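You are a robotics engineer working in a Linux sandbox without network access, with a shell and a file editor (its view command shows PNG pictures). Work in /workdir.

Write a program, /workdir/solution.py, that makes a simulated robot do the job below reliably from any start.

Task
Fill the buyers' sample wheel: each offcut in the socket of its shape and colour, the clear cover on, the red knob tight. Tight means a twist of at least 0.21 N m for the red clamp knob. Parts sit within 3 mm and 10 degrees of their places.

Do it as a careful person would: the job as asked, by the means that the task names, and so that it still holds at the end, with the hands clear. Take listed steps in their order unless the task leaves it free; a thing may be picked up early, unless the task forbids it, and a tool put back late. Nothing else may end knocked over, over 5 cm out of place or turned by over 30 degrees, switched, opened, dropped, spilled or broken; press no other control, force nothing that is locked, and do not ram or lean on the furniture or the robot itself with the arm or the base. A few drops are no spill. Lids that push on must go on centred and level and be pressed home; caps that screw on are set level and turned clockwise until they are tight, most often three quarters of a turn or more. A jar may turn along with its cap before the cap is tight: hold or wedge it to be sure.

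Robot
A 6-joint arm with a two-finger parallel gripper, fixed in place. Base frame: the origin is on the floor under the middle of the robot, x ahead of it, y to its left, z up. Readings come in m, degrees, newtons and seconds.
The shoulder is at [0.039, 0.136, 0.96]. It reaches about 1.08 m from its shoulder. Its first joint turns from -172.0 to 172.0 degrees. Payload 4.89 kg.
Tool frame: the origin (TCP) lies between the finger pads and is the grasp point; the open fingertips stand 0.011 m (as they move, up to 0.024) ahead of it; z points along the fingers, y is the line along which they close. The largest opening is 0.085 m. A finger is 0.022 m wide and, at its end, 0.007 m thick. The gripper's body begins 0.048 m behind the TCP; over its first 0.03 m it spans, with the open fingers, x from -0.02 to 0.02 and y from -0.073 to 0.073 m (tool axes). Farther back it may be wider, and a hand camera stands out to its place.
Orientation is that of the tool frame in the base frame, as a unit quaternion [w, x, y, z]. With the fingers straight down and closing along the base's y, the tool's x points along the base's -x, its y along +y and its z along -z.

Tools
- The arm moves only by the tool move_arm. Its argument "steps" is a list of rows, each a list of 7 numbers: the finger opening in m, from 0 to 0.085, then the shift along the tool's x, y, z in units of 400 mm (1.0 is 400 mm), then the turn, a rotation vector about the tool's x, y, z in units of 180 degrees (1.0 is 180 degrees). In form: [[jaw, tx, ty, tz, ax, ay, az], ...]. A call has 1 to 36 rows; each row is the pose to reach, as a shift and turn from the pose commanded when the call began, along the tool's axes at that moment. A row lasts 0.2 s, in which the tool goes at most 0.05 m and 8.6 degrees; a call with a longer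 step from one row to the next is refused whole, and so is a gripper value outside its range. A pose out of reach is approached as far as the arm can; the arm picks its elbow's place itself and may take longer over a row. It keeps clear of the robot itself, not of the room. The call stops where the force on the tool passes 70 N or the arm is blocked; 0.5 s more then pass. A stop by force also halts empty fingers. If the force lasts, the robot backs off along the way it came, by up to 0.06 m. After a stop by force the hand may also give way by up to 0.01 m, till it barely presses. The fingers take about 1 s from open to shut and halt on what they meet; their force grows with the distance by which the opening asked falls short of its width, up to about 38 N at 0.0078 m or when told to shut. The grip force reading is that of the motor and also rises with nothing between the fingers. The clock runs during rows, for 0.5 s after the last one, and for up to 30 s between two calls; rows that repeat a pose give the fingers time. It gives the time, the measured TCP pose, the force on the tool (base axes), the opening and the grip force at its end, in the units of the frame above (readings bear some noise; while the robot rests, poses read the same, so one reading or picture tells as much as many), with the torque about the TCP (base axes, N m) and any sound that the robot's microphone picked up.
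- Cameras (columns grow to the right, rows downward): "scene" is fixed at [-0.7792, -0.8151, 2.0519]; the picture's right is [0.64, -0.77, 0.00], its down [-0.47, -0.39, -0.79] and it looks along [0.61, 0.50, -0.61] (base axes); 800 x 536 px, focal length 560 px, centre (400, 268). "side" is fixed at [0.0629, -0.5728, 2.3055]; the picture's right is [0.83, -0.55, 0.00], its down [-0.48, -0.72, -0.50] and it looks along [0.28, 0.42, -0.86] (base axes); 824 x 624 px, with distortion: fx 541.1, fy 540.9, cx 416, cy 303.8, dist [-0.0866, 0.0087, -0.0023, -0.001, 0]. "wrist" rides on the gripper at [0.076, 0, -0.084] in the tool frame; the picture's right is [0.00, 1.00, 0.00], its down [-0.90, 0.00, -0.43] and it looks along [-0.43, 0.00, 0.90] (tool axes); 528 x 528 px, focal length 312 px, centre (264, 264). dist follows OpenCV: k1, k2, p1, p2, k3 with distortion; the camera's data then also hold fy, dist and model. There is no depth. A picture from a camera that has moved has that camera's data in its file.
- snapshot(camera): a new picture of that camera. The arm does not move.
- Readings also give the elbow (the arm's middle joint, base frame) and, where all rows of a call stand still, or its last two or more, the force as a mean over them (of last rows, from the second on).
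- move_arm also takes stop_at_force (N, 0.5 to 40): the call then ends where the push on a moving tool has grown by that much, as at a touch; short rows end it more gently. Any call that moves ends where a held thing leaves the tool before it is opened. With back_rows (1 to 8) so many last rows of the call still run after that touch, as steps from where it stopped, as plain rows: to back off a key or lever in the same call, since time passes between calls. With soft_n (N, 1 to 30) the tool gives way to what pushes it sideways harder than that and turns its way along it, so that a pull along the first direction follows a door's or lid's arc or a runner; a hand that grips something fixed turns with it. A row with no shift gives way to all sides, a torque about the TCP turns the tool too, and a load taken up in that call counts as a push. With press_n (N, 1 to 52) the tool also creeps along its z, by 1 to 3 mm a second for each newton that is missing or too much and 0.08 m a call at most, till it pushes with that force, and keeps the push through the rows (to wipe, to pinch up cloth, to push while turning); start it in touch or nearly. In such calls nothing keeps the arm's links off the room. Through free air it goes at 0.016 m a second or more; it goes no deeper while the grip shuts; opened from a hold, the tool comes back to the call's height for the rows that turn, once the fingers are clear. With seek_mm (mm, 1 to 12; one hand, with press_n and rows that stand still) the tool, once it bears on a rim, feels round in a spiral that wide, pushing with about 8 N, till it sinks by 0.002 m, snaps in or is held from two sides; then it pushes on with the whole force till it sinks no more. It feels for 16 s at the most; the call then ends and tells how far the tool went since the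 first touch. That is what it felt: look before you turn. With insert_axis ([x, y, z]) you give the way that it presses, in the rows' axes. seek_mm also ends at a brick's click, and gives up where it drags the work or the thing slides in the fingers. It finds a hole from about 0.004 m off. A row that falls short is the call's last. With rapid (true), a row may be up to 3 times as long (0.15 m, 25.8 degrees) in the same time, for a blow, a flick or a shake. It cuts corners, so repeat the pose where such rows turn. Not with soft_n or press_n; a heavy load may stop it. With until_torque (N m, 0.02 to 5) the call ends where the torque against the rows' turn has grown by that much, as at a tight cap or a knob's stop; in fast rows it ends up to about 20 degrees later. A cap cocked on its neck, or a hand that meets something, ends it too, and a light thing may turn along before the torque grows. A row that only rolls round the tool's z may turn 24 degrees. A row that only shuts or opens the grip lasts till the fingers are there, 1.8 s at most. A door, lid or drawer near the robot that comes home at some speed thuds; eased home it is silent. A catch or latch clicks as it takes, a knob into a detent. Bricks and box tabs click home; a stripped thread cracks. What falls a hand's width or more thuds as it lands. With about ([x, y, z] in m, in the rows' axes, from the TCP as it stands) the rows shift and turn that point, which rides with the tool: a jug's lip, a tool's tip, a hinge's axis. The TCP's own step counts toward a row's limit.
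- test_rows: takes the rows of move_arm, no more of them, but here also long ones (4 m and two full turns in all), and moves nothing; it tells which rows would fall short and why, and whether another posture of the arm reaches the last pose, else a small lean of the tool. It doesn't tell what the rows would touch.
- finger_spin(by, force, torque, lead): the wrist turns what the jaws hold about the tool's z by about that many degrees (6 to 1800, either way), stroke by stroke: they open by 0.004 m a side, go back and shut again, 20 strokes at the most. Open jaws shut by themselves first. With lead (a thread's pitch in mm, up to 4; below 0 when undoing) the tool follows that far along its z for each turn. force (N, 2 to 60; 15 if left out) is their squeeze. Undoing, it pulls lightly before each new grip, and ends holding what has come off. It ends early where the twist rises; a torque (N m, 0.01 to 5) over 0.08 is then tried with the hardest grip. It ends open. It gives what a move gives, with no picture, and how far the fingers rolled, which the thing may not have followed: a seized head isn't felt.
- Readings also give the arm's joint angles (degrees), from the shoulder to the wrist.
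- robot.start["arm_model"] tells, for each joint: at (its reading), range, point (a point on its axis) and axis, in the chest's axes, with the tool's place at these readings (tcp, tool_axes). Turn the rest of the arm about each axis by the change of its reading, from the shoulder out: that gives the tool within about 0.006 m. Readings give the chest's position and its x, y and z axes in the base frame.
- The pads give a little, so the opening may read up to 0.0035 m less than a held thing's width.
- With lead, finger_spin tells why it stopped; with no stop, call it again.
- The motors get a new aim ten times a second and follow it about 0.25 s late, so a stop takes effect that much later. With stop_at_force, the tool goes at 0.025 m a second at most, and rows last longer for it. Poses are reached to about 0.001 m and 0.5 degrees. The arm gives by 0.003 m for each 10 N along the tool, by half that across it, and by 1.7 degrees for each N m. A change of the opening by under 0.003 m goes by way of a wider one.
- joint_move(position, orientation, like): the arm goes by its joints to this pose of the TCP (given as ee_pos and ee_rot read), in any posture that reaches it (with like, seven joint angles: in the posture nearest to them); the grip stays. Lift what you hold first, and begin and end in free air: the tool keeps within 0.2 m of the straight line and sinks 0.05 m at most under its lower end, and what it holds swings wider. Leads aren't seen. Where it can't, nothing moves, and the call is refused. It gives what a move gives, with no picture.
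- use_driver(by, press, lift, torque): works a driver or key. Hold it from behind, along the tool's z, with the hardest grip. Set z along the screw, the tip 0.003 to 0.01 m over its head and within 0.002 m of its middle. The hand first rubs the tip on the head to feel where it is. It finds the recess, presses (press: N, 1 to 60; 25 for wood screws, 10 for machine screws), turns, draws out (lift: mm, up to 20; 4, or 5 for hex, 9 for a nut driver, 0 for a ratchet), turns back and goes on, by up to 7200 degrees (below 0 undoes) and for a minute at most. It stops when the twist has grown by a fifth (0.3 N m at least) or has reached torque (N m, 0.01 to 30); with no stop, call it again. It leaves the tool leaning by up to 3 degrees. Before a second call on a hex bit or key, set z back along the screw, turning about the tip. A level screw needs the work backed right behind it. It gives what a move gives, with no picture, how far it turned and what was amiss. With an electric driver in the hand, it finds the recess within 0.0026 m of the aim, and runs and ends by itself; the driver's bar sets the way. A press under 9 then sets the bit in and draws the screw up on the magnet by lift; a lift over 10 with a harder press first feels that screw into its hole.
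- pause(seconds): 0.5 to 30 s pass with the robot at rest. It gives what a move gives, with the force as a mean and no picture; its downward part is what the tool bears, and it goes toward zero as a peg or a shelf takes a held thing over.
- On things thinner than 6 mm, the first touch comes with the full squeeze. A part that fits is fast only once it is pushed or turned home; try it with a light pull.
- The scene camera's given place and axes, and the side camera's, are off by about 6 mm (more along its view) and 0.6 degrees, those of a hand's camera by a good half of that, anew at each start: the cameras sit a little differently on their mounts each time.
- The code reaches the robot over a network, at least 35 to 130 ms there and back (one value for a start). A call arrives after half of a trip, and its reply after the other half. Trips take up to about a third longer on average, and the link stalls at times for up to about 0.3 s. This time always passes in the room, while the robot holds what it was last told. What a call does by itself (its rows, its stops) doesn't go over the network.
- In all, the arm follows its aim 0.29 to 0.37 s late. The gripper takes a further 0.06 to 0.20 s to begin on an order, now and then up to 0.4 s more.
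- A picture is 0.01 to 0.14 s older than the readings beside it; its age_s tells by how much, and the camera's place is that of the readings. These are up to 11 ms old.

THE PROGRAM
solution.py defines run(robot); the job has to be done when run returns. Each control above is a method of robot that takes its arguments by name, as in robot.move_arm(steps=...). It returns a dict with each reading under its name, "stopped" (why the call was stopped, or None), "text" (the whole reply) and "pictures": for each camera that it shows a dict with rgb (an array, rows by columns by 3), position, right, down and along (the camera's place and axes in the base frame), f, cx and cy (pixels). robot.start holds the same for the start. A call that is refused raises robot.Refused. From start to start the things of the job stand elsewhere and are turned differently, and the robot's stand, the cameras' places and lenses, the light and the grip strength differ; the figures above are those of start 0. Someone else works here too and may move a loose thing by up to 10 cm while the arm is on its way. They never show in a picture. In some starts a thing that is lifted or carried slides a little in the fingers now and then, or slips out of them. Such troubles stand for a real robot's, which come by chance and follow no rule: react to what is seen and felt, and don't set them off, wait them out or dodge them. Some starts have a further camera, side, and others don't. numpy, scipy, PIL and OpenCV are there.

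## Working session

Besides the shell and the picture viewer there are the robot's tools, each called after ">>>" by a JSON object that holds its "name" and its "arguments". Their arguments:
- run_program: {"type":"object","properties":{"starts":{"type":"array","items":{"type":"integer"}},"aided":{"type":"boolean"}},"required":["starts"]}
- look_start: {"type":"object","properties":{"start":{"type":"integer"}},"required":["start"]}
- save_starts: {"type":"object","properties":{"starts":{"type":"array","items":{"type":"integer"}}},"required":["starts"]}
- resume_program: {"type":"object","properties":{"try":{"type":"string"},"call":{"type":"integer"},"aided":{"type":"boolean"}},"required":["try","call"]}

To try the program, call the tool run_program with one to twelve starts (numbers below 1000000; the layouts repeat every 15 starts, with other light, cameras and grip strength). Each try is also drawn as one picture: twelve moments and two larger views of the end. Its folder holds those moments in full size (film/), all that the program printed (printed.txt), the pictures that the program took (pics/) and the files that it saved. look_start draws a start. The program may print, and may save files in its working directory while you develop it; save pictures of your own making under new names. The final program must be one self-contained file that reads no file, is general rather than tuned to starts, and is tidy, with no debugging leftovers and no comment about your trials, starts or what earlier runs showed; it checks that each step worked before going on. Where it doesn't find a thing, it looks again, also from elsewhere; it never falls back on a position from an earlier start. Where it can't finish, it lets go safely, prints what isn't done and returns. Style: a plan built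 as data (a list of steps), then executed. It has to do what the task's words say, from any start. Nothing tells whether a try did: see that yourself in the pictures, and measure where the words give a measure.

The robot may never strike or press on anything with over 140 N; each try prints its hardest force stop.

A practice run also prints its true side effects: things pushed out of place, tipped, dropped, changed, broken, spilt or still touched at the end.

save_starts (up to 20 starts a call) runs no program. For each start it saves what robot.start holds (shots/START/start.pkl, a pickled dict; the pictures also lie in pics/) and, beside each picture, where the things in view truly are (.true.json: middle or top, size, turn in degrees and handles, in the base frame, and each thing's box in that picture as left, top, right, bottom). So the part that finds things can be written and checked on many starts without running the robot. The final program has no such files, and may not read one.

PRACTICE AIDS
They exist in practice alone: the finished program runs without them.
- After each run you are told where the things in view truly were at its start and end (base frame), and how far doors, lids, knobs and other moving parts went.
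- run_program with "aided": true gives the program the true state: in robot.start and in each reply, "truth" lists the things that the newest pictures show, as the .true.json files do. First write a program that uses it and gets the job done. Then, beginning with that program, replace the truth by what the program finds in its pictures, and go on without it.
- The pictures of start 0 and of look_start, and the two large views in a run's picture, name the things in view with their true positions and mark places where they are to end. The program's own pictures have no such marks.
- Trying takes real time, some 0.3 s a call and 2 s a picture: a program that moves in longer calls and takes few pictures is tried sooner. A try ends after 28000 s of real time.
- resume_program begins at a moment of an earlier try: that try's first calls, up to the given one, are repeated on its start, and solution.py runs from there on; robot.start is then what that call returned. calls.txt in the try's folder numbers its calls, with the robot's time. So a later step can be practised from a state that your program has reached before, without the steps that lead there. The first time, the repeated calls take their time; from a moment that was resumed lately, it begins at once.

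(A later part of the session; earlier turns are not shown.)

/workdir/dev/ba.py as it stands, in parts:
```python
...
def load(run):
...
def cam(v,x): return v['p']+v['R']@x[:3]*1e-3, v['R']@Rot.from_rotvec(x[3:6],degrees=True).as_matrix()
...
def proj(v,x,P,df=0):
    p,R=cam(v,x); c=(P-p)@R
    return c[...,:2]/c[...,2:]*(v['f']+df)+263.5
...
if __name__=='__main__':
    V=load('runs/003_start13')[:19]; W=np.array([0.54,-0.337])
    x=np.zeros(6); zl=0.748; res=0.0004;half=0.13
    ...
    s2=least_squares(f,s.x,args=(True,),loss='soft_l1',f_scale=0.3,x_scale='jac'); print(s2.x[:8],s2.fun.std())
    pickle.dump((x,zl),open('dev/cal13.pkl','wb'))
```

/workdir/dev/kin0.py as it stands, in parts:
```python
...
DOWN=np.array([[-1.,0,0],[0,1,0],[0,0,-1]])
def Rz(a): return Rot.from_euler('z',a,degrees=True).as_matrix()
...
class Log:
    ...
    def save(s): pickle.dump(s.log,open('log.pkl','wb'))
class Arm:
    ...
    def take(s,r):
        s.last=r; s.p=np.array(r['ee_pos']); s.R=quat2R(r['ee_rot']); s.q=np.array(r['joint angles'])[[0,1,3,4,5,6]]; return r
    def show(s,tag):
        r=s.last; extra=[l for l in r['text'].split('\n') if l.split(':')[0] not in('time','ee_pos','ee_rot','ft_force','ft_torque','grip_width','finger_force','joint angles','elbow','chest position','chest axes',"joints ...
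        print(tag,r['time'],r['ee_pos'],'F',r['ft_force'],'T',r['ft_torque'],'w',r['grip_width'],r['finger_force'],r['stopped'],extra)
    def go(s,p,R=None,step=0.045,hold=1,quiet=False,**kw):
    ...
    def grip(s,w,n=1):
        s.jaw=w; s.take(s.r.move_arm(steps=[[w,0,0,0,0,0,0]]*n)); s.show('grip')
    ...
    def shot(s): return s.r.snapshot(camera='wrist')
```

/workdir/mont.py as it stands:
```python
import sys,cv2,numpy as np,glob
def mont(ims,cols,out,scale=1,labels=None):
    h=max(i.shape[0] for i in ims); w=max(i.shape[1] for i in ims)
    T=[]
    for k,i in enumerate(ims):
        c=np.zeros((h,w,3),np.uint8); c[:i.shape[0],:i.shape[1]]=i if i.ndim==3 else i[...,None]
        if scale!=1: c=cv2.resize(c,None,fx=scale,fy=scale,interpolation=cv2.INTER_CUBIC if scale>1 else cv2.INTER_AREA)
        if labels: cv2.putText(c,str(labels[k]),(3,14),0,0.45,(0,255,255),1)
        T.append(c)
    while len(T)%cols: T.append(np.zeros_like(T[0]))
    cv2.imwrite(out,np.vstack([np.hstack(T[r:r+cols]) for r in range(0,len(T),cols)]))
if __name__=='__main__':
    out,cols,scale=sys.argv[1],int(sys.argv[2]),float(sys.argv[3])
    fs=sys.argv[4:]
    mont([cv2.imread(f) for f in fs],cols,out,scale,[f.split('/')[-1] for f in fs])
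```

View /workdir/v/a.png

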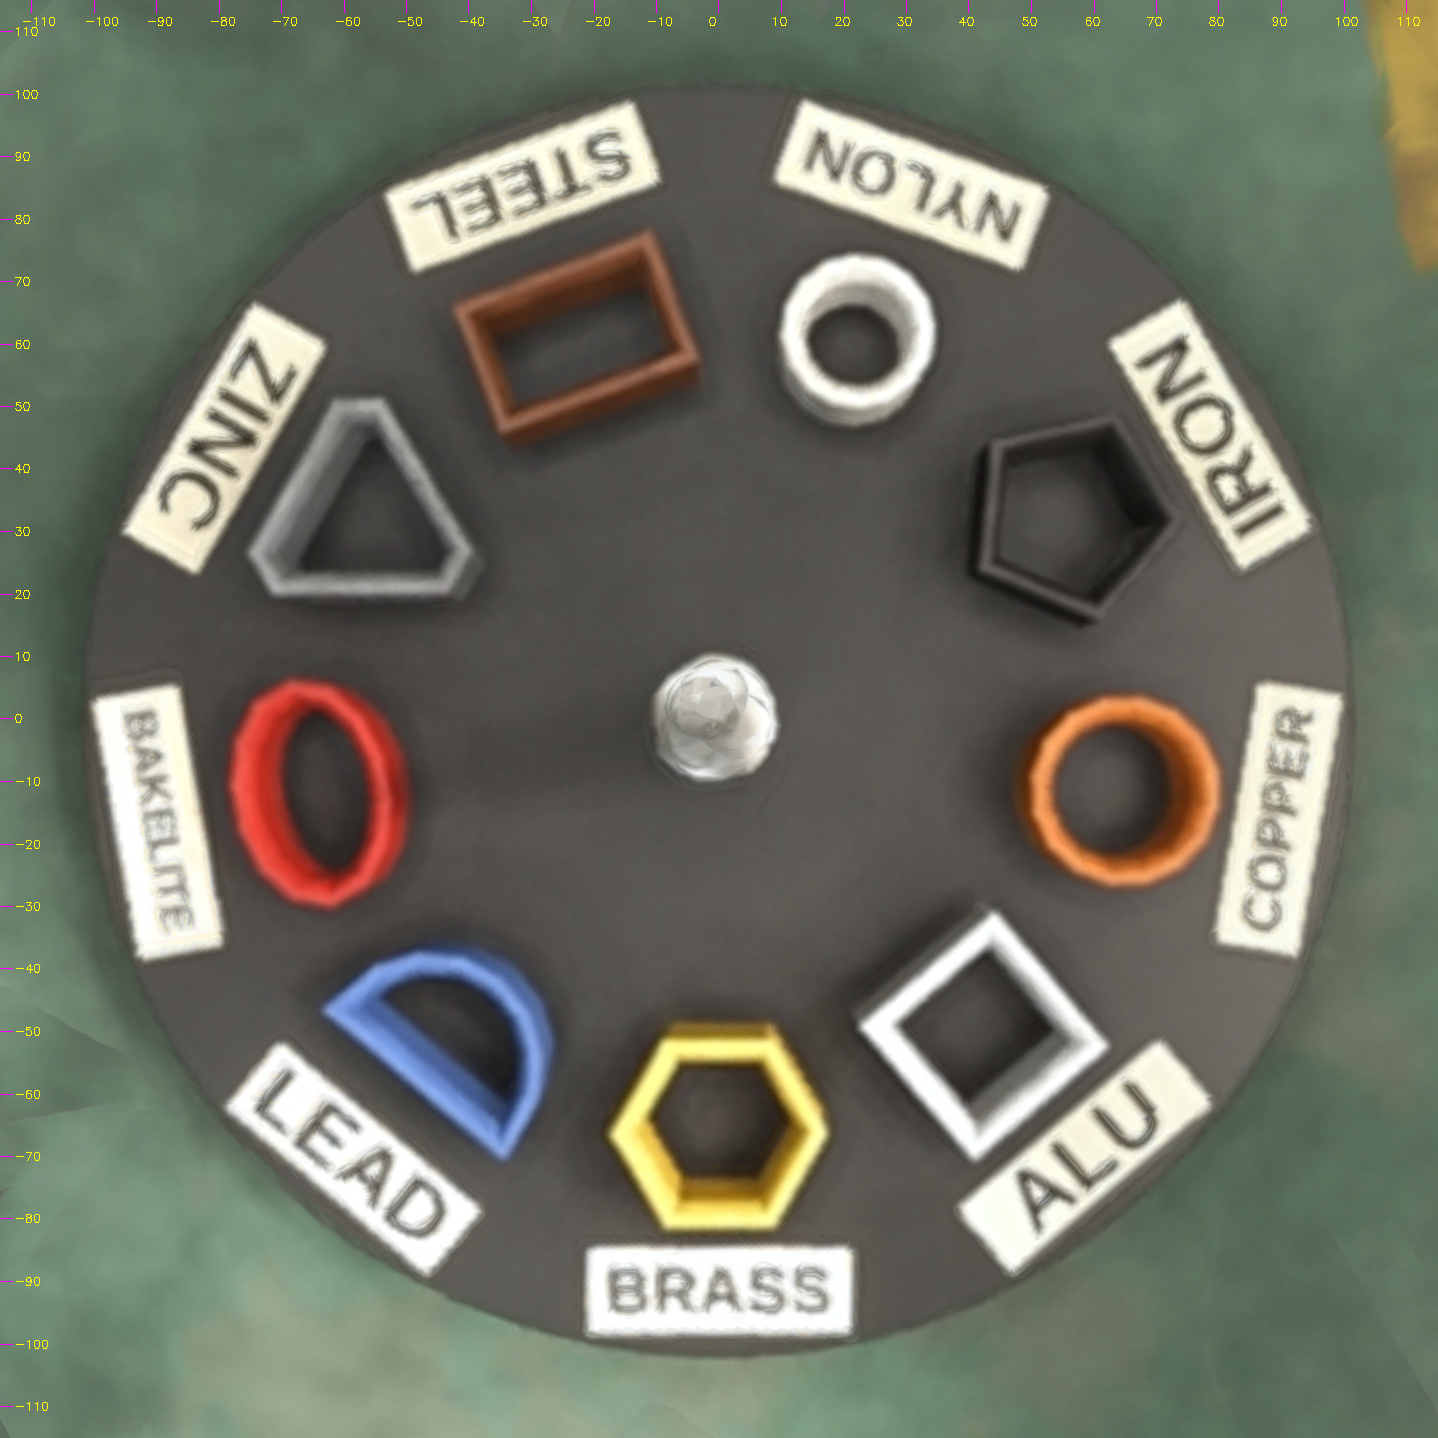

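```bash
cd /workdir
cat > dev/t2.py <<'EOF'
from ba import *
from mont import mont
V=load('runs/003_start13'); x,zl=pickle.load(open('dev/cal13.pkl','rb'))
def side(v,c,z0,z1,half,res=0.0001):
    p,R=cam(v,x); d=np.array([c[0]-p[0],c[1]-p[1],0]); d/=np.linalg.norm(d); t=np.cross(d,[0,0,1])
    S,Z=np.meshgrid(np.arange(-half,half,res),np.arange(z1,z0,-res))
    P=S[...,None]*t+np.stack([0*S+c[0],0*S+c[1],Z],-1); uv=proj(v,x,P).astype(np.float32)
    im=cv2.remap(v['rgb'],uv[...,0],uv[...,1],cv2.INTER_CUBIC)[...,::-1].copy()
    for z in np.arange(np.ceil(z0*200)/200,z1,0.005):
        y=int(round((z1-z)/res)); cv2.line(im,(0,y),(30,y),(255,0,255)); cv2.putText(im,'%.3f'%z,(32,y+4),0,0.4,(255,255,0))
    for s in np.arange(-0.02,0.021,0.005): cv2.line(im,(int((s+half)/res),0),(int((s+half)/res),15),(255,0,255))
    print('elev',np.degrees(np.arctan2(p[2]-(z0+z1)/2,np.hypot(c[0]-p[0],c[1]-p[1]))))
    return im
mont([side(V[19],[0.5402,-0.3371],0.745,0.845,0.022),side(V[10],[0.5402,-0.3371],0.745,0.845,0.022),side(V[22],[0.751,-0.595],0.715,0.815,0.022),side(V[25],[0.6,-0.554],0.715,0.815,0.022)],4,'v/a.png')
EOF
python3 dev/t2.py
cat > solution.py <<'EOF'
import sys; sys.path.insert(0,'/workdir/dev')
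from kin0 import *
ANG=dict(brass=-90,aluminium=-50,copper=-10,cast=30,nylon=70,rusty=110,zinc=150,bakelite=190,lead=230)
SYM=dict(brass=60,aluminium=90,copper=0,cast=72,nylon=0,rusty=180,zinc=120,bakelite=180,lead=360)
def wrap(a,m=360): return (a+m/2)%m-m/2
def run(robot):
    robot=Log(robot); a=Arm(robot)
    T={t['name'].split()[0]:t for t in robot.start['truth']}
    W=np.array(T['sample']['centre']); wy=T['sample']['yaw']; W[:2]=[0.5402,-0.3371]
    def fine(p,R=None):
        a.go(p,R,quiet=True); a.go(p,R,quiet=True)
    try:
        for n in ['copper','aluminium','brass','nylon','cast','lead','bakelite','zinc']:
            t=T[n]; print('====',n)
            c=np.array(t['centre']); top=t['foot_top_z'][1]
            sy=wy+ANG[n]+90; S=W+Rz(wy+ANG[n])@[0.066,0,0]
            gs=SYM[n] if n not in('lead','cast','zinc') else SYM[n]/2
            if SYM[n]:
                best=min(((abs(wrap(t['yaw']+k*gs))+abs(wrap(sy+k*gs+j*SYM[n]))),k,j) for k in range(int(360/gs)) for j in range(int(360/SYM[n])))
                y0=wrap(t['yaw']+best[1]*gs); y1=wrap(sy+best[1]*gs+best[2]*SYM[n])
            else: y0=y1=0
            off=np.array([0,dict(cast=-0.00127,zinc=-0.0033).get(n,0),0])
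            a.jaw=0.045
            a.go([c[0],c[1],0.87],Rz(y0)@DOWN,quiet=True)
            fine([c[0],c[1],top+0.04]); a.shot()
            a.go([c[0],c[1],top+0.002],step=0.02); a.shot()
            a.grip(0.0); a.shot()
            a.go([c[0],c[1],0.88]); a.shot()
            S=S-Rz(y1+(t['yaw']-y0))@off
            a.go([S[0],S[1],0.88],Rz(y1)@DOWN)
            fine([S[0],S[1],0.815]); a.shot()
            a.go([S[0],S[1],0.788],step=0.005,stop_at_force=6); a.shot()
            if a.p[2]>0.80:
                a.take(robot.move_arm(steps=[[0,0,0,0,0,0,0]]*5,press_n=10,seek_mm=4)); a.show('seek'); a.shot()
            a.grip(a.last['grip_width']+0.008)
            a.go([S[0],S[1],0.87]); a.shot()
    finally: robot.save()
EOF
```

```text
elev 45.221214788562925
elev 65.52539409780047
elev 54.31501030539263
elev 41.47073947569301
```

View /workdir/v/a.png

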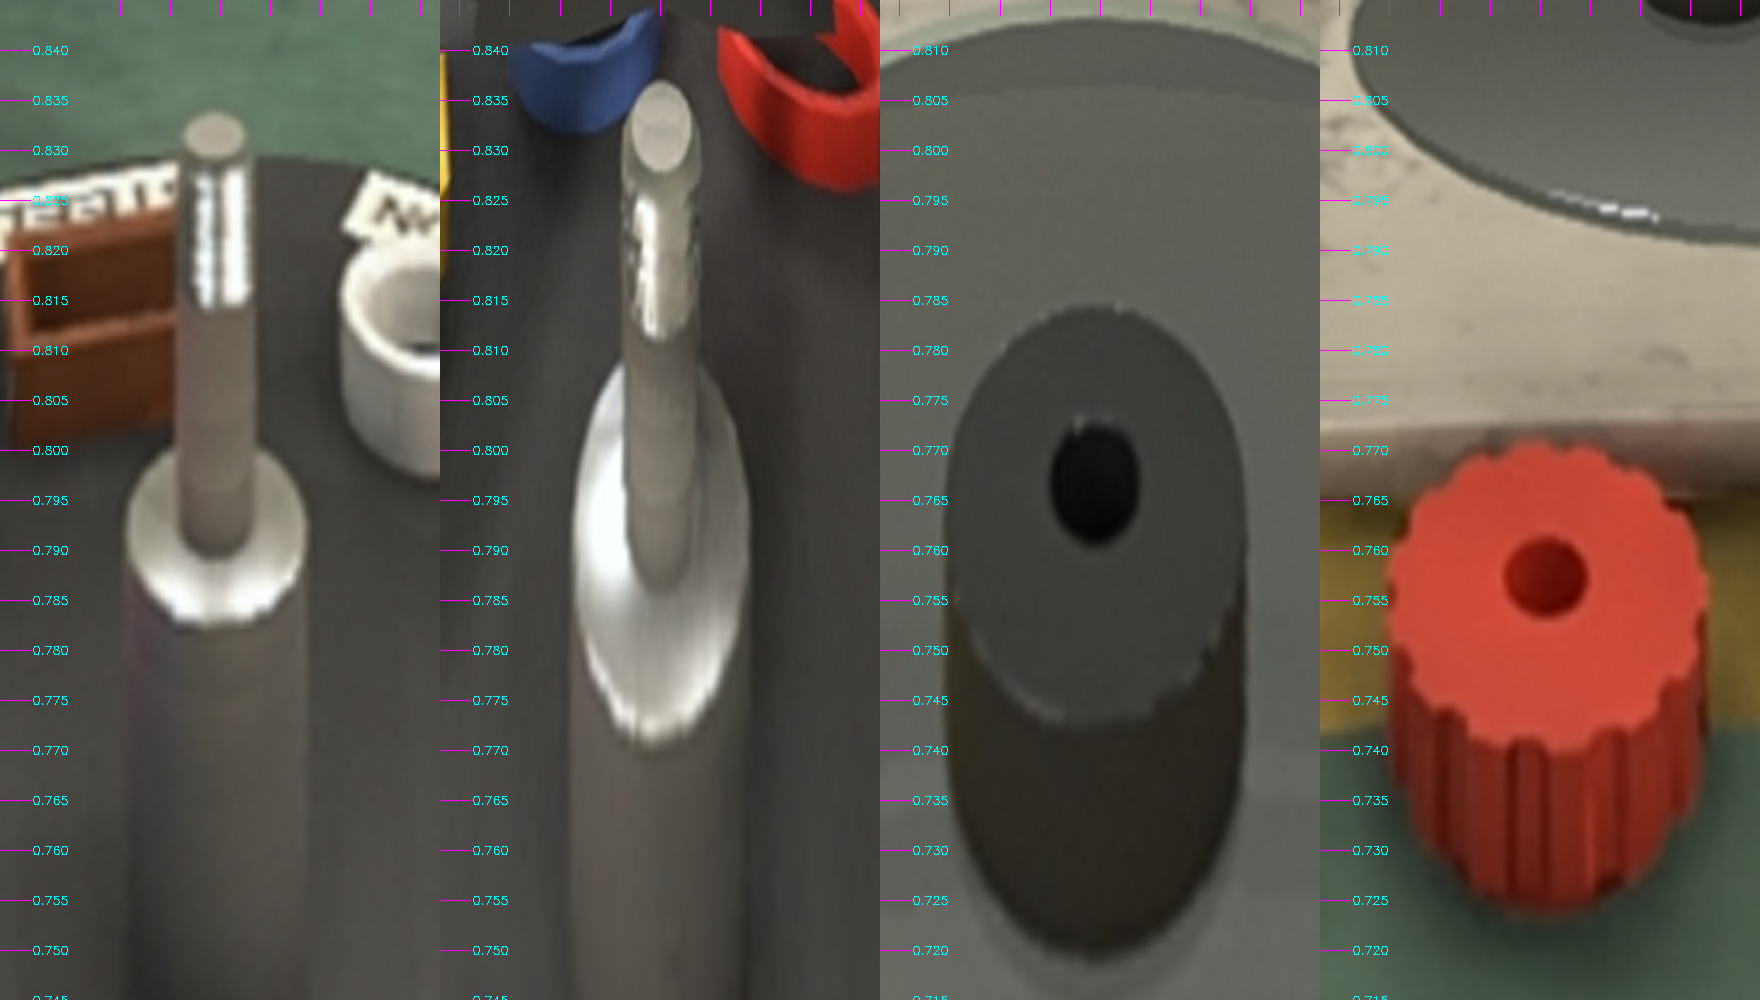

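>>> {"name": "run_program", "arguments": {"starts": [13], "aided": true}}

```text
start 13: the program ran to its end; ended at 187 s after 162 calls; force stops 0; side effects: none; picture: runs/004_start13/film.png
truly, at the start (base frame, m): sample wheel middle [0.54, -0.337, 0.786], turned -98.0 degrees; brass hexagon middle [0.734, -0.161, 0.764], turned -111.0 degrees; aluminium square middle [0.472, -0.04, 0.76], turned -120.0 degrees; copper round middle [0.561, 0.04, 0.76], turned 39.0 degrees; cast iron pentagon middle [0.783, -0.433, 0.76], turned -51.0 degrees; nylon rod middle [0.773, -0.149, 0.764], turned -158.0 degrees; rusty steel flat middle [0.982, -0.077, 0.76], turned -50.0 degrees; zinc triangle middle [0.539, -0.136, 0.76], turned 41.0 degrees; bakelite oval middle [0.668, -0.027, 0.764], turned -135.0 degrees; lead half round middle [0.641, 0.122, 0.76], turned 140.0 degrees; clear cover disc middle [0.751, -0.595, 0.756], turned -89.0 degrees; red clamp knob middle [0.6, -0.554, 0.749], turned 154.0 degrees
truly, at the end (base frame, m): sample wheel middle [0.54, -0.337, 0.786], turned -98.0 degrees; brass hexagon middle [0.475, -0.328, 0.772], turned -98.0 degrees; aluminium square middle [0.485, -0.372, 0.772], turned -58.0 degrees; copper round middle [0.52, -0.399, 0.772], turned 39.0 degrees; cast iron pentagon middle [0.567, -0.397, 0.772], turned -49.0 degrees; nylon rod middle [0.598, -0.368, 0.772], turned -158.0 degrees; rusty steel flat middle [0.982, -0.077, 0.76], turned -50.0 degrees; zinc triangle middle [0.58, -0.282, 0.772], turned 22.0 degrees; bakelite oval middle [0.538, -0.27, 0.772], turned -177.0 degrees; lead half round middle [0.496, -0.288, 0.772], turned -138.0 degrees; clear cover disc middle [0.751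, -0.595, 0.756], turned -89.0 degrees; red clamp knob middle [0.6, -0.554, 0.749], turned 154.0 degrees; offcut tray middle [0.73, -0.07, 0.746], turned -90.0 degrees; cover tray middle [0.737, -0.621, 0.746], turned -89.0 degrees; sample wheel leaflet middle [1.02, -0.372, 0.873], turned -93.0 degrees
 4: the force on the tool changed by as much as was asked; the commanded pose now lies on the row's line, as far along as the tool got"]
seek 159.8 [0.5374, -0.2695, 0.7949] F [1.2, 0.2, -0.2] T [0.0, -0.01, 0.0] w 0.0163 30.0 stopped in row 5: it sank and bears again, or is held from two sides; the commanded pose is now the measured one ['mean force: [-1.26, 1.16, 6.32]', 'the tool went since the first touch: [-0.0016, 0.0013, 0.0003]', 'stopped in row 5: it sank and bears again, or is held from two sides; the commanded pose is now the measured one']
grip 161.2 [0.5374, -0.2696, 0.7949] F [0.3, -0.3, -0.1] T [0.0, -0.04, -0.01] w 0.0244 0.1 None ['mean force: [0.08, -0.03, 0.07]']
go err [-2.6 -1.7  0.4] mm 0.11 deg dq 0.4 162.6 [0.5353, -0.2728, 0.8704] F [-0.5, 0.5, -0.2] T [0.03, 0.0, 0.01] w 0.0244 0.1 None []
==== zinc
go err [ 0.1  0.6 -1.4] mm 0.00 deg dq 0.3 168.6 [0.5391, -0.1354, 0.7806] F [-1.3, -1.0, 0.6] T [0.01, 0.0, 0.01] w 0.0458 0.3 None []
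grip 170.2 [0.5391, -0.1354, 0.7807] F [-0.4, 0.0, 0.1] T [-0.03, -0.01, 0.01] w 0.0227 29.6 None ['mean force: [-0.18, 0.1, -0.2]']
go err [-1.9  0.4 -1.1] mm 0.11 deg dq 0.4 171.9 [0.5371, -0.1356, 0.8789] F [-0.2, 0.2, -0.9] T [0.01, -0.03, 0.04] w 0.0227 29.6 None []
go err [ 0.2  0.3 -0.2] mm 0.32 deg dq 0.2 173.8 [0.5798, -0.2817, 0.8798] F [1.0, 0.2, -1.4] T [0.04, 0.0, -0.01] w 0.0227 30.2 None []
go err [ 0.  -0.7 18.7] mm 0.11 deg dq 2.6 178.0 [0.5796, -0.2827, 0.8067] F [1.0, -0.4, 1.6] T [0.04, -0.01, 0.01] w 0.0227 30.1 stopped in row 4: the force on the tool changed by as much as was asked; the commanded pose now lies on the row's line, as far along as the tool got ["stopped in row 4: the force on the tool changed by as much as was asked; the commanded pose now lies on the row's line, as far along as the tool got"]
seek 183.7 [0.5773, -0.285, 0.7928] F [0.4, -0.5, 0.9] T [-0.01, 0.0, 0.03] w 0.0227 29.7 stopped in row 5: it sank and bears again, or is held from two sides; the commanded pose is now the measured one ['mean force: [-0.75, 0.46, 5.66]', 'the tool went since the first touch: [-0.0023, -0.0022, -0.014]', 'stopped in row 5: it sank and bears again, or is held from two sides; the commanded pose is now the measured one']
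grip 185.2 [0.5773, -0.285, 0.7928] F [0.4, 1.1, 0.1] T [0.01, 0.01, -0.03] w 0.0314 0.1 None ['mean force: [0.0, 0.15, 0.14]']
go err [-2.5 -1.2 -0.9] mm 0.00 deg dq 0.4 186.6 [0.5771, -0.2832, 0.8691] F [0.2, 0.9, -0.4] T [-0.01, 0.0, 0.01] w 0.0314 0.1 None []
```

```bash
cd /workdir; sed -e 's/stopped in row [0-9]*: the force on the tool changed.*/TOUCH/' -e 's/; the commanded pose is now the measured one//g' -e "s/, 'stopped in row.*//" -e 's/ deg dq [0-9.]*//' runs/004_start13/printed.txt | grep -v '^grip.*w 0.0[2-3][0-9]* 0\.' | cut -c1-250 | awk '/====/{n=0} {n++} n==1||n==3||n==6||/^seek/' ; python3 -c "
import cv2,glob
from mont import mont
fs=sorted(glob.glob('runs/004_start13/pics/*wrist.png'))[1:]
print(len(fs))
fs=fs[:7]+fs[-8:]
mont([cv2.imread(f)[180:480,120:420] for f in fs],5,'v/a.png',1.2,[f[-13:-10] for f in fs])
"
```

```text
==== copper
grip 9.1 [0.5597, 0.0396, 0.7808] F [-0.7, -0.2, 0.8] T [0.0, 0.01, 0.01] w 0.022 29.9 None ['mean force: [-0.18, 0.18, 0.1]']
go err [ 0.8 -0.  16.7] mm 0.26 18.2 [0.5206, -0.3999, 0.8047] F [-3.4, 0.8, -0.5] T [0.05, 0.13, -0.03] w 0.022 29.9 TOUCH
seek 21.8 [0.5185, -0.3995, 0.7925] F [0.2, -0.7, 0.8] T [-0.01, 0.02, -0.01] w 0.022 30.1 stopped in row 5: it sank and bears again, or is held from two sides ['mean force: [-2.38, 1.75, 4.98]', 'the tool went since the first touch: [-0.002, 0.0007,
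==== aluminium
grip 33.3 [0.4712, -0.0394, 0.7831] F [-0.2, -0.3, -0.5] T [-0.02, -0.03, 0.01] w 0.0194 30.0 None ['mean force: [-0.11, 0.12, 0.11]']
go err [-0.4 -0.6  7.1] mm 0.11 42.4 [0.4838, -0.3727, 0.7951] F [0.6, -0.4, 1.2] T [0.0, -0.01, 0.04] w 0.0194 29.5 TOUCH
==== brass
grip 53.5 [0.7327, -0.1619, 0.7871] F [-0.7, -0.1, -0.6] T [0.01, 0.05, 0.0] w 0.0215 30.1 None ['mean force: [0.03, -0.24, 0.11]']
go err [-0.9 -0.5  7.1] mm 0.16 62.3 [0.4739, -0.3284, 0.7951] F [0.2, 0.5, -0.3] T [0.05, 0.04, 0.01] w 0.0215 29.9 TOUCH
==== nylon
grip 73.2 [0.7714, -0.149, 0.7868] F [0.7, -0.4, 0.7] T [0.01, -0.03, 0.01] w 0.016 29.8 None ['mean force: [0.16, 0.36, 0.01]']
go err [-0.8 -0.4 18.1] mm 0.00 81.6 [0.5977, -0.3685, 0.8061] F [-0.6, 0.4, -0.2] T [0.02, 0.0, -0.01] w 0.016 29.8 TOUCH
seek 84.4 [0.5973, -0.3677, 0.7948] F [0.1, 1.8, 2.3] T [0.02, -0.05, -0.01] w 0.016 30.4 stopped in row 5: it sank and bears again, or is held from two sides ['mean force: [-0.58, 2.12, 5.61]', 'the tool went since the first touch: [-0.0003, 0.0003,
==== cast
grip 95.1 [0.7825, -0.4333, 0.783] F [0.5, 0.3, -0.3] T [0.01, 0.0, -0.01] w 0.0237 30.5 None ['mean force: [-0.07, -0.03, -0.11]']
go err [-0.9 -0.2 16.8] mm 0.46 103.1 [0.565, -0.3977, 0.8048] F [-0.2, -2.0, -1.9] T [-0.11, -0.03, 0.04] w 0.0237 30.0 TOUCH
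seek 111.9 [0.5661, -0.3996, 0.795] F [-0.8, 1.8, 0.2] T [0.03, 0.01, -0.07] w 0.0237 29.4 stopped in row 5: it sank and bears again, or is held from two sides ['mean force: [-0.94, -2.46, 5.53]', 'the tool went since the first touch: [0.0012, -0.001
==== lead
grip 124.0 [0.6406, 0.1229, 0.7817] F [0.1, 1.0, -1.8] T [-0.02, -0.01, 0.02] w 0.0139 30.4 None ['mean force: [-0.15, -0.12, 0.22]']
go err [-0.5 -0.5  5.6] mm 0.00 133.7 [0.4955, -0.2886, 0.7936] F [-0.2, -0.5, 0.2] T [0.0, -0.04, 0.0] w 0.0139 29.5 TOUCH
==== bakelite
grip 144.7 [0.6677, -0.0263, 0.7868] F [0.0, 0.1, -0.1] T [-0.01, 0.0, 0.01] w 0.0163 30.3 None ['mean force: [-0.16, -0.1, 0.11]']
go err [ 1.1  0.3 17.3] mm 0.11 153.0 [0.539, -0.2708, 0.8053] F [-0.1, 0.9, -0.1] T [0.01, 0.05, -0.01] w 0.0163 29.5 TOUCH
seek 159.8 [0.5374, -0.2695, 0.7949] F [1.2, 0.2, -0.2] T [0.0, -0.01, 0.0] w 0.0163 30.0 stopped in row 5: it sank and bears again, or is held from two sides ['mean force: [-1.26, 1.16, 6.32]', 'the tool went since the first touch: [-0.0016, 0.0013,
==== zinc
grip 170.2 [0.5391, -0.1354, 0.7807] F [-0.4, 0.0, 0.1] T [-0.03, -0.01, 0.01] w 0.0227 29.6 None ['mean force: [-0.18, 0.1, -0.2]']
go err [ 0.  -0.7 18.7] mm 0.11 178.0 [0.5796, -0.2827, 0.8067] F [1.0, -0.4, 1.6] T [0.04, -0.01, 0.01] w 0.0227 30.1 TOUCH
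seek 183.7 [0.5773, -0.285, 0.7928] F [0.4, -0.5, 0.9] T [-0.01, 0.0, 0.03] w 0.0227 29.7 stopped in row 5: it sank and bears again, or is held from two sides ['mean force: [-0.75, 0.46, 5.66]', 'the tool went since the first touch: [-0.0023, -0.0022
61
```

View /workdir/v/a.png

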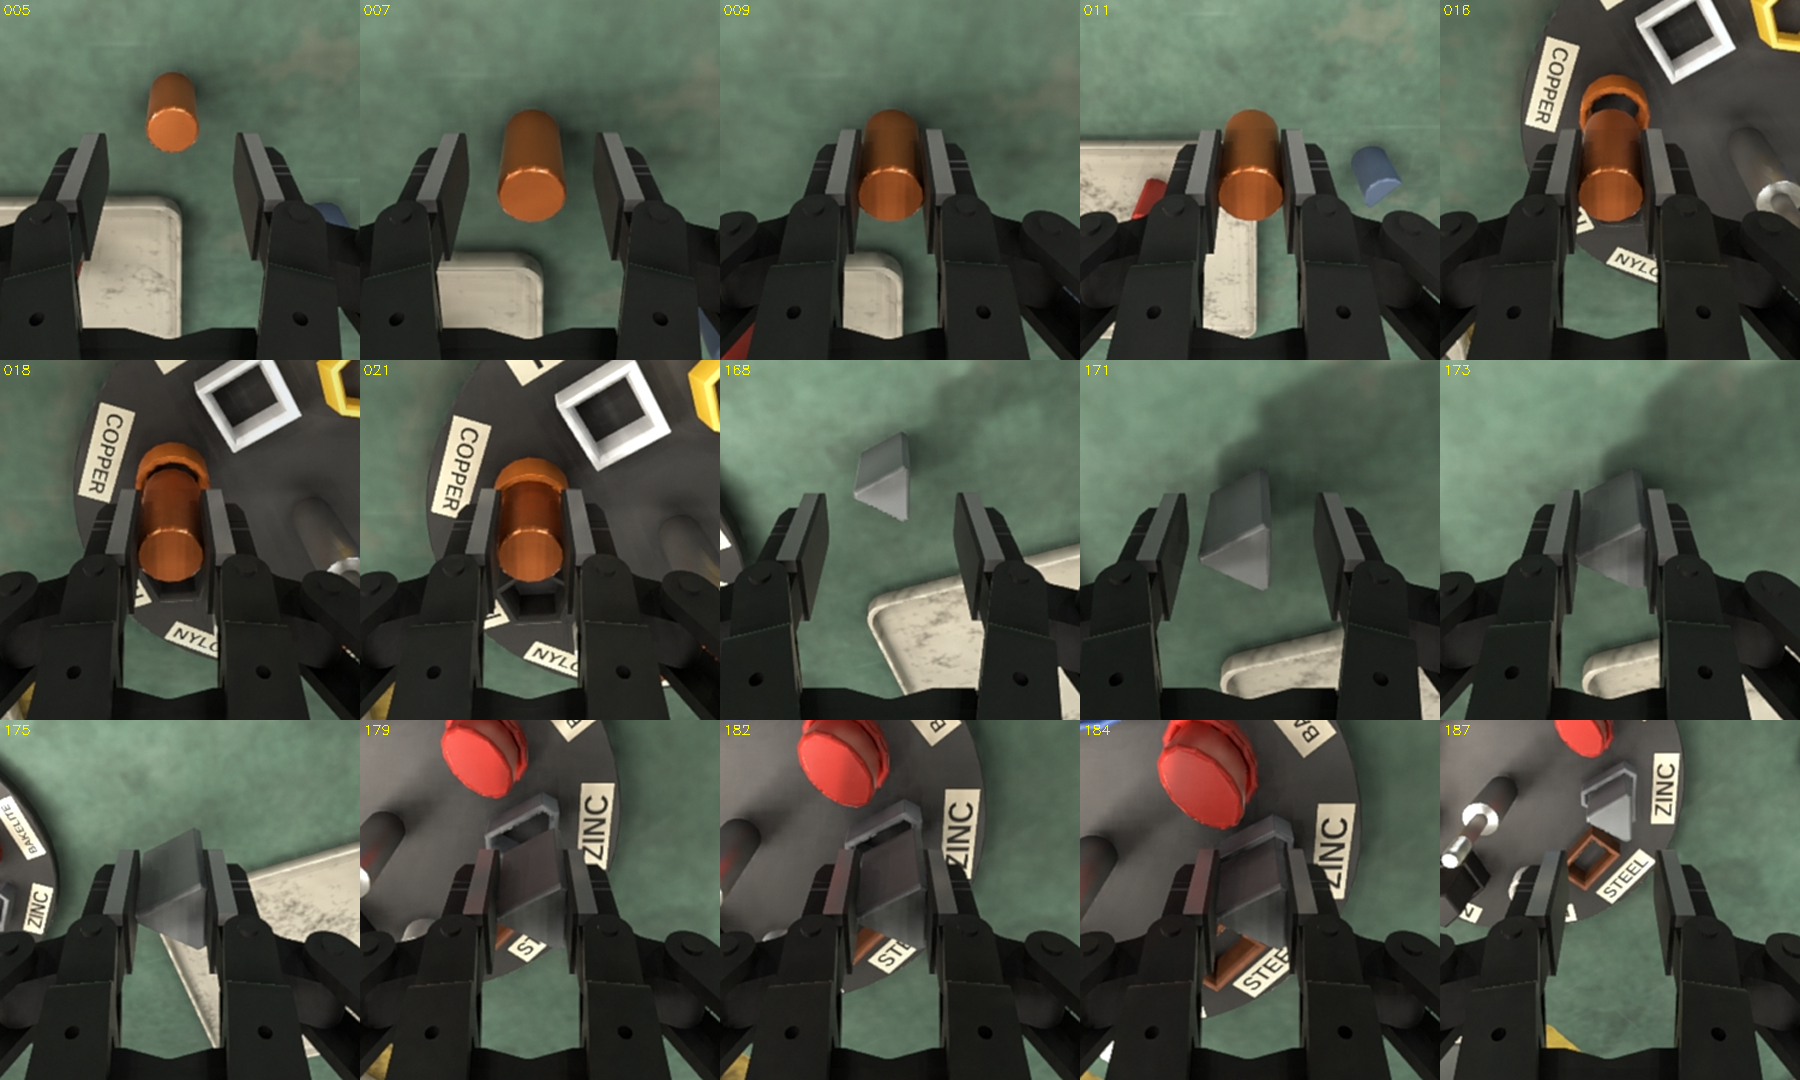

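```bash
cd /workdir; cat > solution.py <<'EOF'
import sys; sys.path.insert(0,'/workdir/dev')
from kin0 import *
def run(robot):
    robot=Log(robot); a=Arm(robot)
    W=np.array([0.5402,-0.3371]); C=np.array([0.751,-0.595]); K=np.array([0.6,-0.554])
    def fine(p,R=None):
        a.go(p,R,quiet=True); a.go(p,R,quiet=True)
    try:
        a.jaw=0.06
        a.go([0.6,-0.45,0.90],DOWN,quiet=True)
        a.go([*C,0.82],DOWN); a.shot()
        fine([*C,0.773]); a.shot()
        a.grip(0); a.shot()
        a.go([*C,0.80]); a.go([0.73,-0.58,0.88]); a.shot()
        a.go([*W,0.88]); fine([*W,0.868]); a.shot()
        a.go([*W,0.815],step=0.005,stop_at_force=6); a.shot()
        if a.p[2]>0.835:
            a.take(robot.move_arm(steps=[[0,0,0,0,0,0,0]]*5,press_n=10,seek_mm=4)); a.show('seek'); a.shot()
            a.go([a.p[0],a.p[1],0.815],step=0.005,stop_at_force=6); a.shot()
        a.grip(0.05)
        a.go([*W,0.90]); a.shot()
        a.go([*K,0.90],quiet=True); fine([*K,0.80]); a.shot(); fine([*K,0.765]); a.grip(0); a.shot()
        a.go([*K,0.88]); a.go([*W,0.88]); fine([*W,0.865]); a.shot()
        a.go([*W,0.835],step=0.004,stop_at_force=5); a.shot()
        a.take(robot.move_arm(steps=[[0,0,0,0,0,0,0]]*5,press_n=8,seek_mm=3)); a.show('seek'); a.shot()
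        for k in range(4):
            r=robot.finger_spin(by=720,force=20,torque=0.3,lead=1.25); print(r['text']); a.take(r); a.shot()
    finally: robot.save()
EOF
```

```text
(no output)
```

>>> {"name": "resume_program", "arguments": {"try": "runs/004_start13", "call": 162, "aided": true}}

```text
start 13: the program ran to its end; ended at 420 s after 49 calls; force stops 0; side effects: none; picture: runs/005_start13/film.png
truly, at the start (base frame, m): sample wheel middle [0.54, -0.337, 0.786], turned -98.0 degrees; brass hexagon middle [0.734, -0.161, 0.764], turned -111.0 degrees; aluminium square middle [0.472, -0.04, 0.76], turned -120.0 degrees; copper round middle [0.561, 0.04, 0.76], turned 39.0 degrees; cast iron pentagon middle [0.783, -0.433, 0.76], turned -51.0 degrees; nylon rod middle [0.773, -0.149, 0.764], turned -158.0 degrees; rusty steel flat middle [0.982, -0.077, 0.76], turned -50.0 degrees; zinc triangle middle [0.539, -0.136, 0.76], turned 41.0 degrees; bakelite oval middle [0.668, -0.027, 0.764], turned -135.0 degrees; lead half round middle [0.641, 0.122, 0.76], turned 140.0 degrees; clear cover disc middle [0.751, -0.595, 0.756], turned -89.0 degrees; red clamp knob middle [0.6, -0.554, 0.749], turned 154.0 degrees
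truly, at the end (base frame, m): sample wheel middle [0.54, -0.337, 0.786], turned -98.0 degrees; brass hexagon middle [0.475, -0.328, 0.772], turned -98.0 degrees; aluminium square middle [0.485, -0.372, 0.772], turned -58.0 degrees; copper round middle [0.52, -0.399, 0.772], turned 39.0 degrees; cast iron pentagon middle [0.567, -0.397, 0.772], turned -49.0 degrees; nylon rod middle [0.598, -0.368, 0.772], turned -158.0 degrees; rusty steel flat middle [0.982, -0.077, 0.76], turned -50.0 degrees; zinc triangle middle [0.58, -0.282, 0.772], turned 22.0 degrees; bakelite oval middle [0.538, -0.27, 0.772], turned -177.0 degrees; lead half round middle [0.496, -0.288, 0.772], turned -138.0 degrees; clear cover disc middle [0.54, -0.336, 0.805], turned -90.0 degrees; red clamp knob middle [0.54, -0.337, 0.826], turned 134.0 degrees; offcut tray middle [0.73, -0.07, 0.746], turned -90.0 degrees; cover tray middle [0.737, -0.621, 0.746], turned -89.0 degrees
 force on the tool changed by as much as was asked; the commanded pose now lies on the row's line, as far along as the tool got ["stopped in row 6: the force on the tool changed by as much as was asked; the commanded pose now lies on the row's line, as far along as the tool got"]
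seek 240.6 [0.54, -0.3363, 0.8503] F [0.6, -1.9, 0.0] T [-0.08, -0.02, 0.01] w 0.0319 30.4 stopped in row 5: it sank and bears again, or is held from two sides; the commanded pose is now the measured one ['mean force: [0.74, 0.64, 7.24]', 'the tool went since the first touch: [-0.0001, 0.0002, -0.0003]', 'stopped in row 5: it sank and bears again, or is held from two sides; the commanded pose is now the measured one']
time: 285.6
ee_pos: [0.5401, -0.3365, 0.8479]
ee_rot: [0.003, 1.0, 0.002, -0.001]
ft_force: [-0.2, -0.2, -0.3]
mean force: [0.22, 0.08, 0.23]
ft_torque: [0.05, -0.01, -0.02]
grip_width: 0.0469
finger_force: 0.1
joint angles: [-48.1, 24.3, 0.0, 106.8, 131.3, 90.3, 131.7]
elbow: [0.1836, -0.128, 1.347]
chest position: [0.0001, 0.0, 0.96]
chest axes: [[1.0, 0.0, 0.0], [0.0, 1.0, 0.0], [0.0, 0.0, 1.0]]
fingers rolled: 720.0
strokes: 5
time: 341.3
ee_pos: [0.5406, -0.3365, 0.8459]
ee_rot: [0.004, 1.0, 0.003, -0.004]
ft_force: [0.4, -1.0, 0.4]
mean force: [-0.15, -0.01, 0.02]
ft_torque: [0.02, 0.0, 0.01]
grip_width: 0.0476
finger_force: 0.1
joint angles: [-47.9, 24.6, 0.0, 106.6, 131.3, 90.7, 131.8]
elbow: [0.1859, -0.1286, 1.3437]
chest position: [0.0001, 0.0, 0.96]
chest axes: [[1.0, 0.0, 0.0], [0.0, 1.0, 0.0], [0.0, 0.0, 1.0]]
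fingers rolled: 720.0
strokes: 5
time: 397.8
ee_pos: [0.5405, -0.3365, 0.844]
ee_rot: [0.003, 1.0, 0.002, -0.004]
ft_force: [0.3, 0.2, 0.5]
mean force: [0.11, -0.2, 0.02]
ft_torque: [-0.01, -0.02, -0.03]
grip_width: 0.0476
finger_force: 0.2
joint angles: [-48.0, 24.8, 0.0, 106.7, 131.5, 90.6, 131.9]
elbow: [0.1851, -0.1319, 1.3498]
chest position: [0.0001, 0.0, 0.96]
chest axes: [[1.0, 0.0, 0.0], [0.0, 1.0, 0.0], [0.0, 0.0, 1.0]]
fingers rolled: 720.0
strokes: 5
time: 420.3
ee_pos: [0.5404, -0.3365, 0.8443]
ee_rot: [0.0, 0.107, 0.994, -0.002]
ft_force: [-0.1, -0.6, 0.0]
mean force: [0.18, 0.01, -0.08]
ft_torque: [-0.03, 0.0, 0.01]
grip_width: 0.0476
finger_force: 0.0
joint angles: [-48.1, 24.7, 0.0, 106.9, 131.7, 90.2, -35.8]
elbow: [0.1839, -0.1246, 1.3476]
chest position: [0.0001, 0.0, 0.96]
chest axes: [[1.0, 0.0, 0.0], [0.0, 1.0, 0.0], [0.0, 0.0, 1.0]]
fingers rolled: 7.0
strokes: 2
stopped: the twist at the wrist rose to the torque asked for
```

```bash
cd /workdir; sed -e 's/stopped in row [0-9]*: the force on the tool changed.*/TOUCH/' -e 's/; the commanded pose is now the measured one//g' -e "s/, 'stopped in row.*//" -e 's/ deg dq [0-9.]*//' runs/005_start13/printed.txt | grep -E '^(go|grip |seek|UNR)' | cut -c1-200;  python3 -c "
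import cv2,glob
from mont import mont
fs=sorted(glob.glob('runs/005_start13/pics/*wrist.png'))
print(len(fs))
fs=fs[-18:-3]
mont([cv2.imread(f)[130:480,90:440] for f in fs],5,'v/a.png',1.0,[f[-13:-10] for f in fs])
"
```

```text
go err [-0.9  1.5 -2.3] mm 0.20 190.7 [0.7501, -0.5935, 0.8177] F [0.4, -0.4, 0.7] T [-0.02, 0.04, -0.01] w 0.0601 0.0 None []
grip 194.8 [0.7513, -0.5957, 0.7726] F [0.0, 1.0, 0.2] T [-0.06, -0.08, -0.02] w 0.03 29.9 None ['mean force: [0.0, 0.05, 0.02]']
go err [0.3 1.5 0.3] mm 0.00 196.1 [0.7513, -0.5935, 0.8003] F [-0.1, -0.4, -0.9] T [-0.02, 0.03, 0.0] w 0.03 29.9 None []
go err [ 0.2 -1.2 -0.4] mm 0.00 197.5 [0.7302, -0.5812, 0.8796] F [-0.7, 0.0, -0.2] T [0.0, 0.01, -0.01] w 0.03 29.7 None []
go err [-2.5 -0.5  2.2] mm 0.00 200.0 [0.5377, -0.3376, 0.8822] F [0.1, 0.4, -1.3] T [0.03, -0.02, 0.03] w 0.03 29.9 None []
go err [ 0.3 -0.3 42.5] mm 0.00 203.9 [0.5405, -0.3374, 0.8575] F [1.1, 0.3, -0.9] T [0.0, -0.02, 0.0] w 0.03 30.2 TOUCH
seek 213.4 [0.5406, -0.3357, 0.822] F [0.6, -0.8, 0.8] T [0.01, -0.01, 0.02] w 0.03 30.2 stopped in row 5: it sank and bears again, or is held from two sides ['mean force: [0.19, 1.44, 4.22]', 'the to
go err [0. 0. 7.] mm 0.00 214.7 [0.5406, -0.3357, 0.822] F [1.2, -0.2, -0.6] T [0.03, 0.03, 0.0] w 0.03 30.1 TOUCH
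grip 216.2 [0.5406, -0.3357, 0.822] F [-0.5, 0.3, -0.1] T [0.02, -0.01, 0.0] w 0.0505 0.1 None ['mean force: [-0.09, -0.07, 0.04]']
go err [ 1.8 -0.4 -0.6] mm 0.00 217.6 [0.542, -0.3375, 0.8994] F [0.8, -0.8, 0.2] T [0.01, 0.01, 0.01] w 0.0505 0.0 None []
grip 226.3 [0.5998, -0.5536, 0.7657] F [0.0, -0.1, -0.6] T [0.02, -0.01, -0.02] w 0.0319 29.7 None ['mean force: [0.08, -0.33, 0.21]']
go err [-0.2  0.6 -1.2] mm 0.00 227.9 [0.5998, -0.5534, 0.8788] F [0.4, -0.3, 0.4] T [0.01, -0.01, 0.04] w 0.0319 29.5 None []
go err [0.5 1.4 1.9] mm 0.11 229.9 [0.5407, -0.3357, 0.8819] F [0.2, -0.2, -0.7] T [-0.01, 0.02, 0.02] w 0.0319 29.6 None []
go err [-0.1  0.7 15.6] mm 0.11 234.2 [0.5401, -0.3364, 0.8506] F [-0.6, 1.0, -0.1] T [-0.01, -0.04, -0.01] w 0.0319 30.1 TOUCH
seek 240.6 [0.54, -0.3363, 0.8503] F [0.6, -1.9, 0.0] T [-0.08, -0.02, 0.01] w 0.0319 30.4 stopped in row 5: it sank and bears again, or is held from two sides ['mean force: [0.74, 0.64, 7.24]', 'the 
19
```

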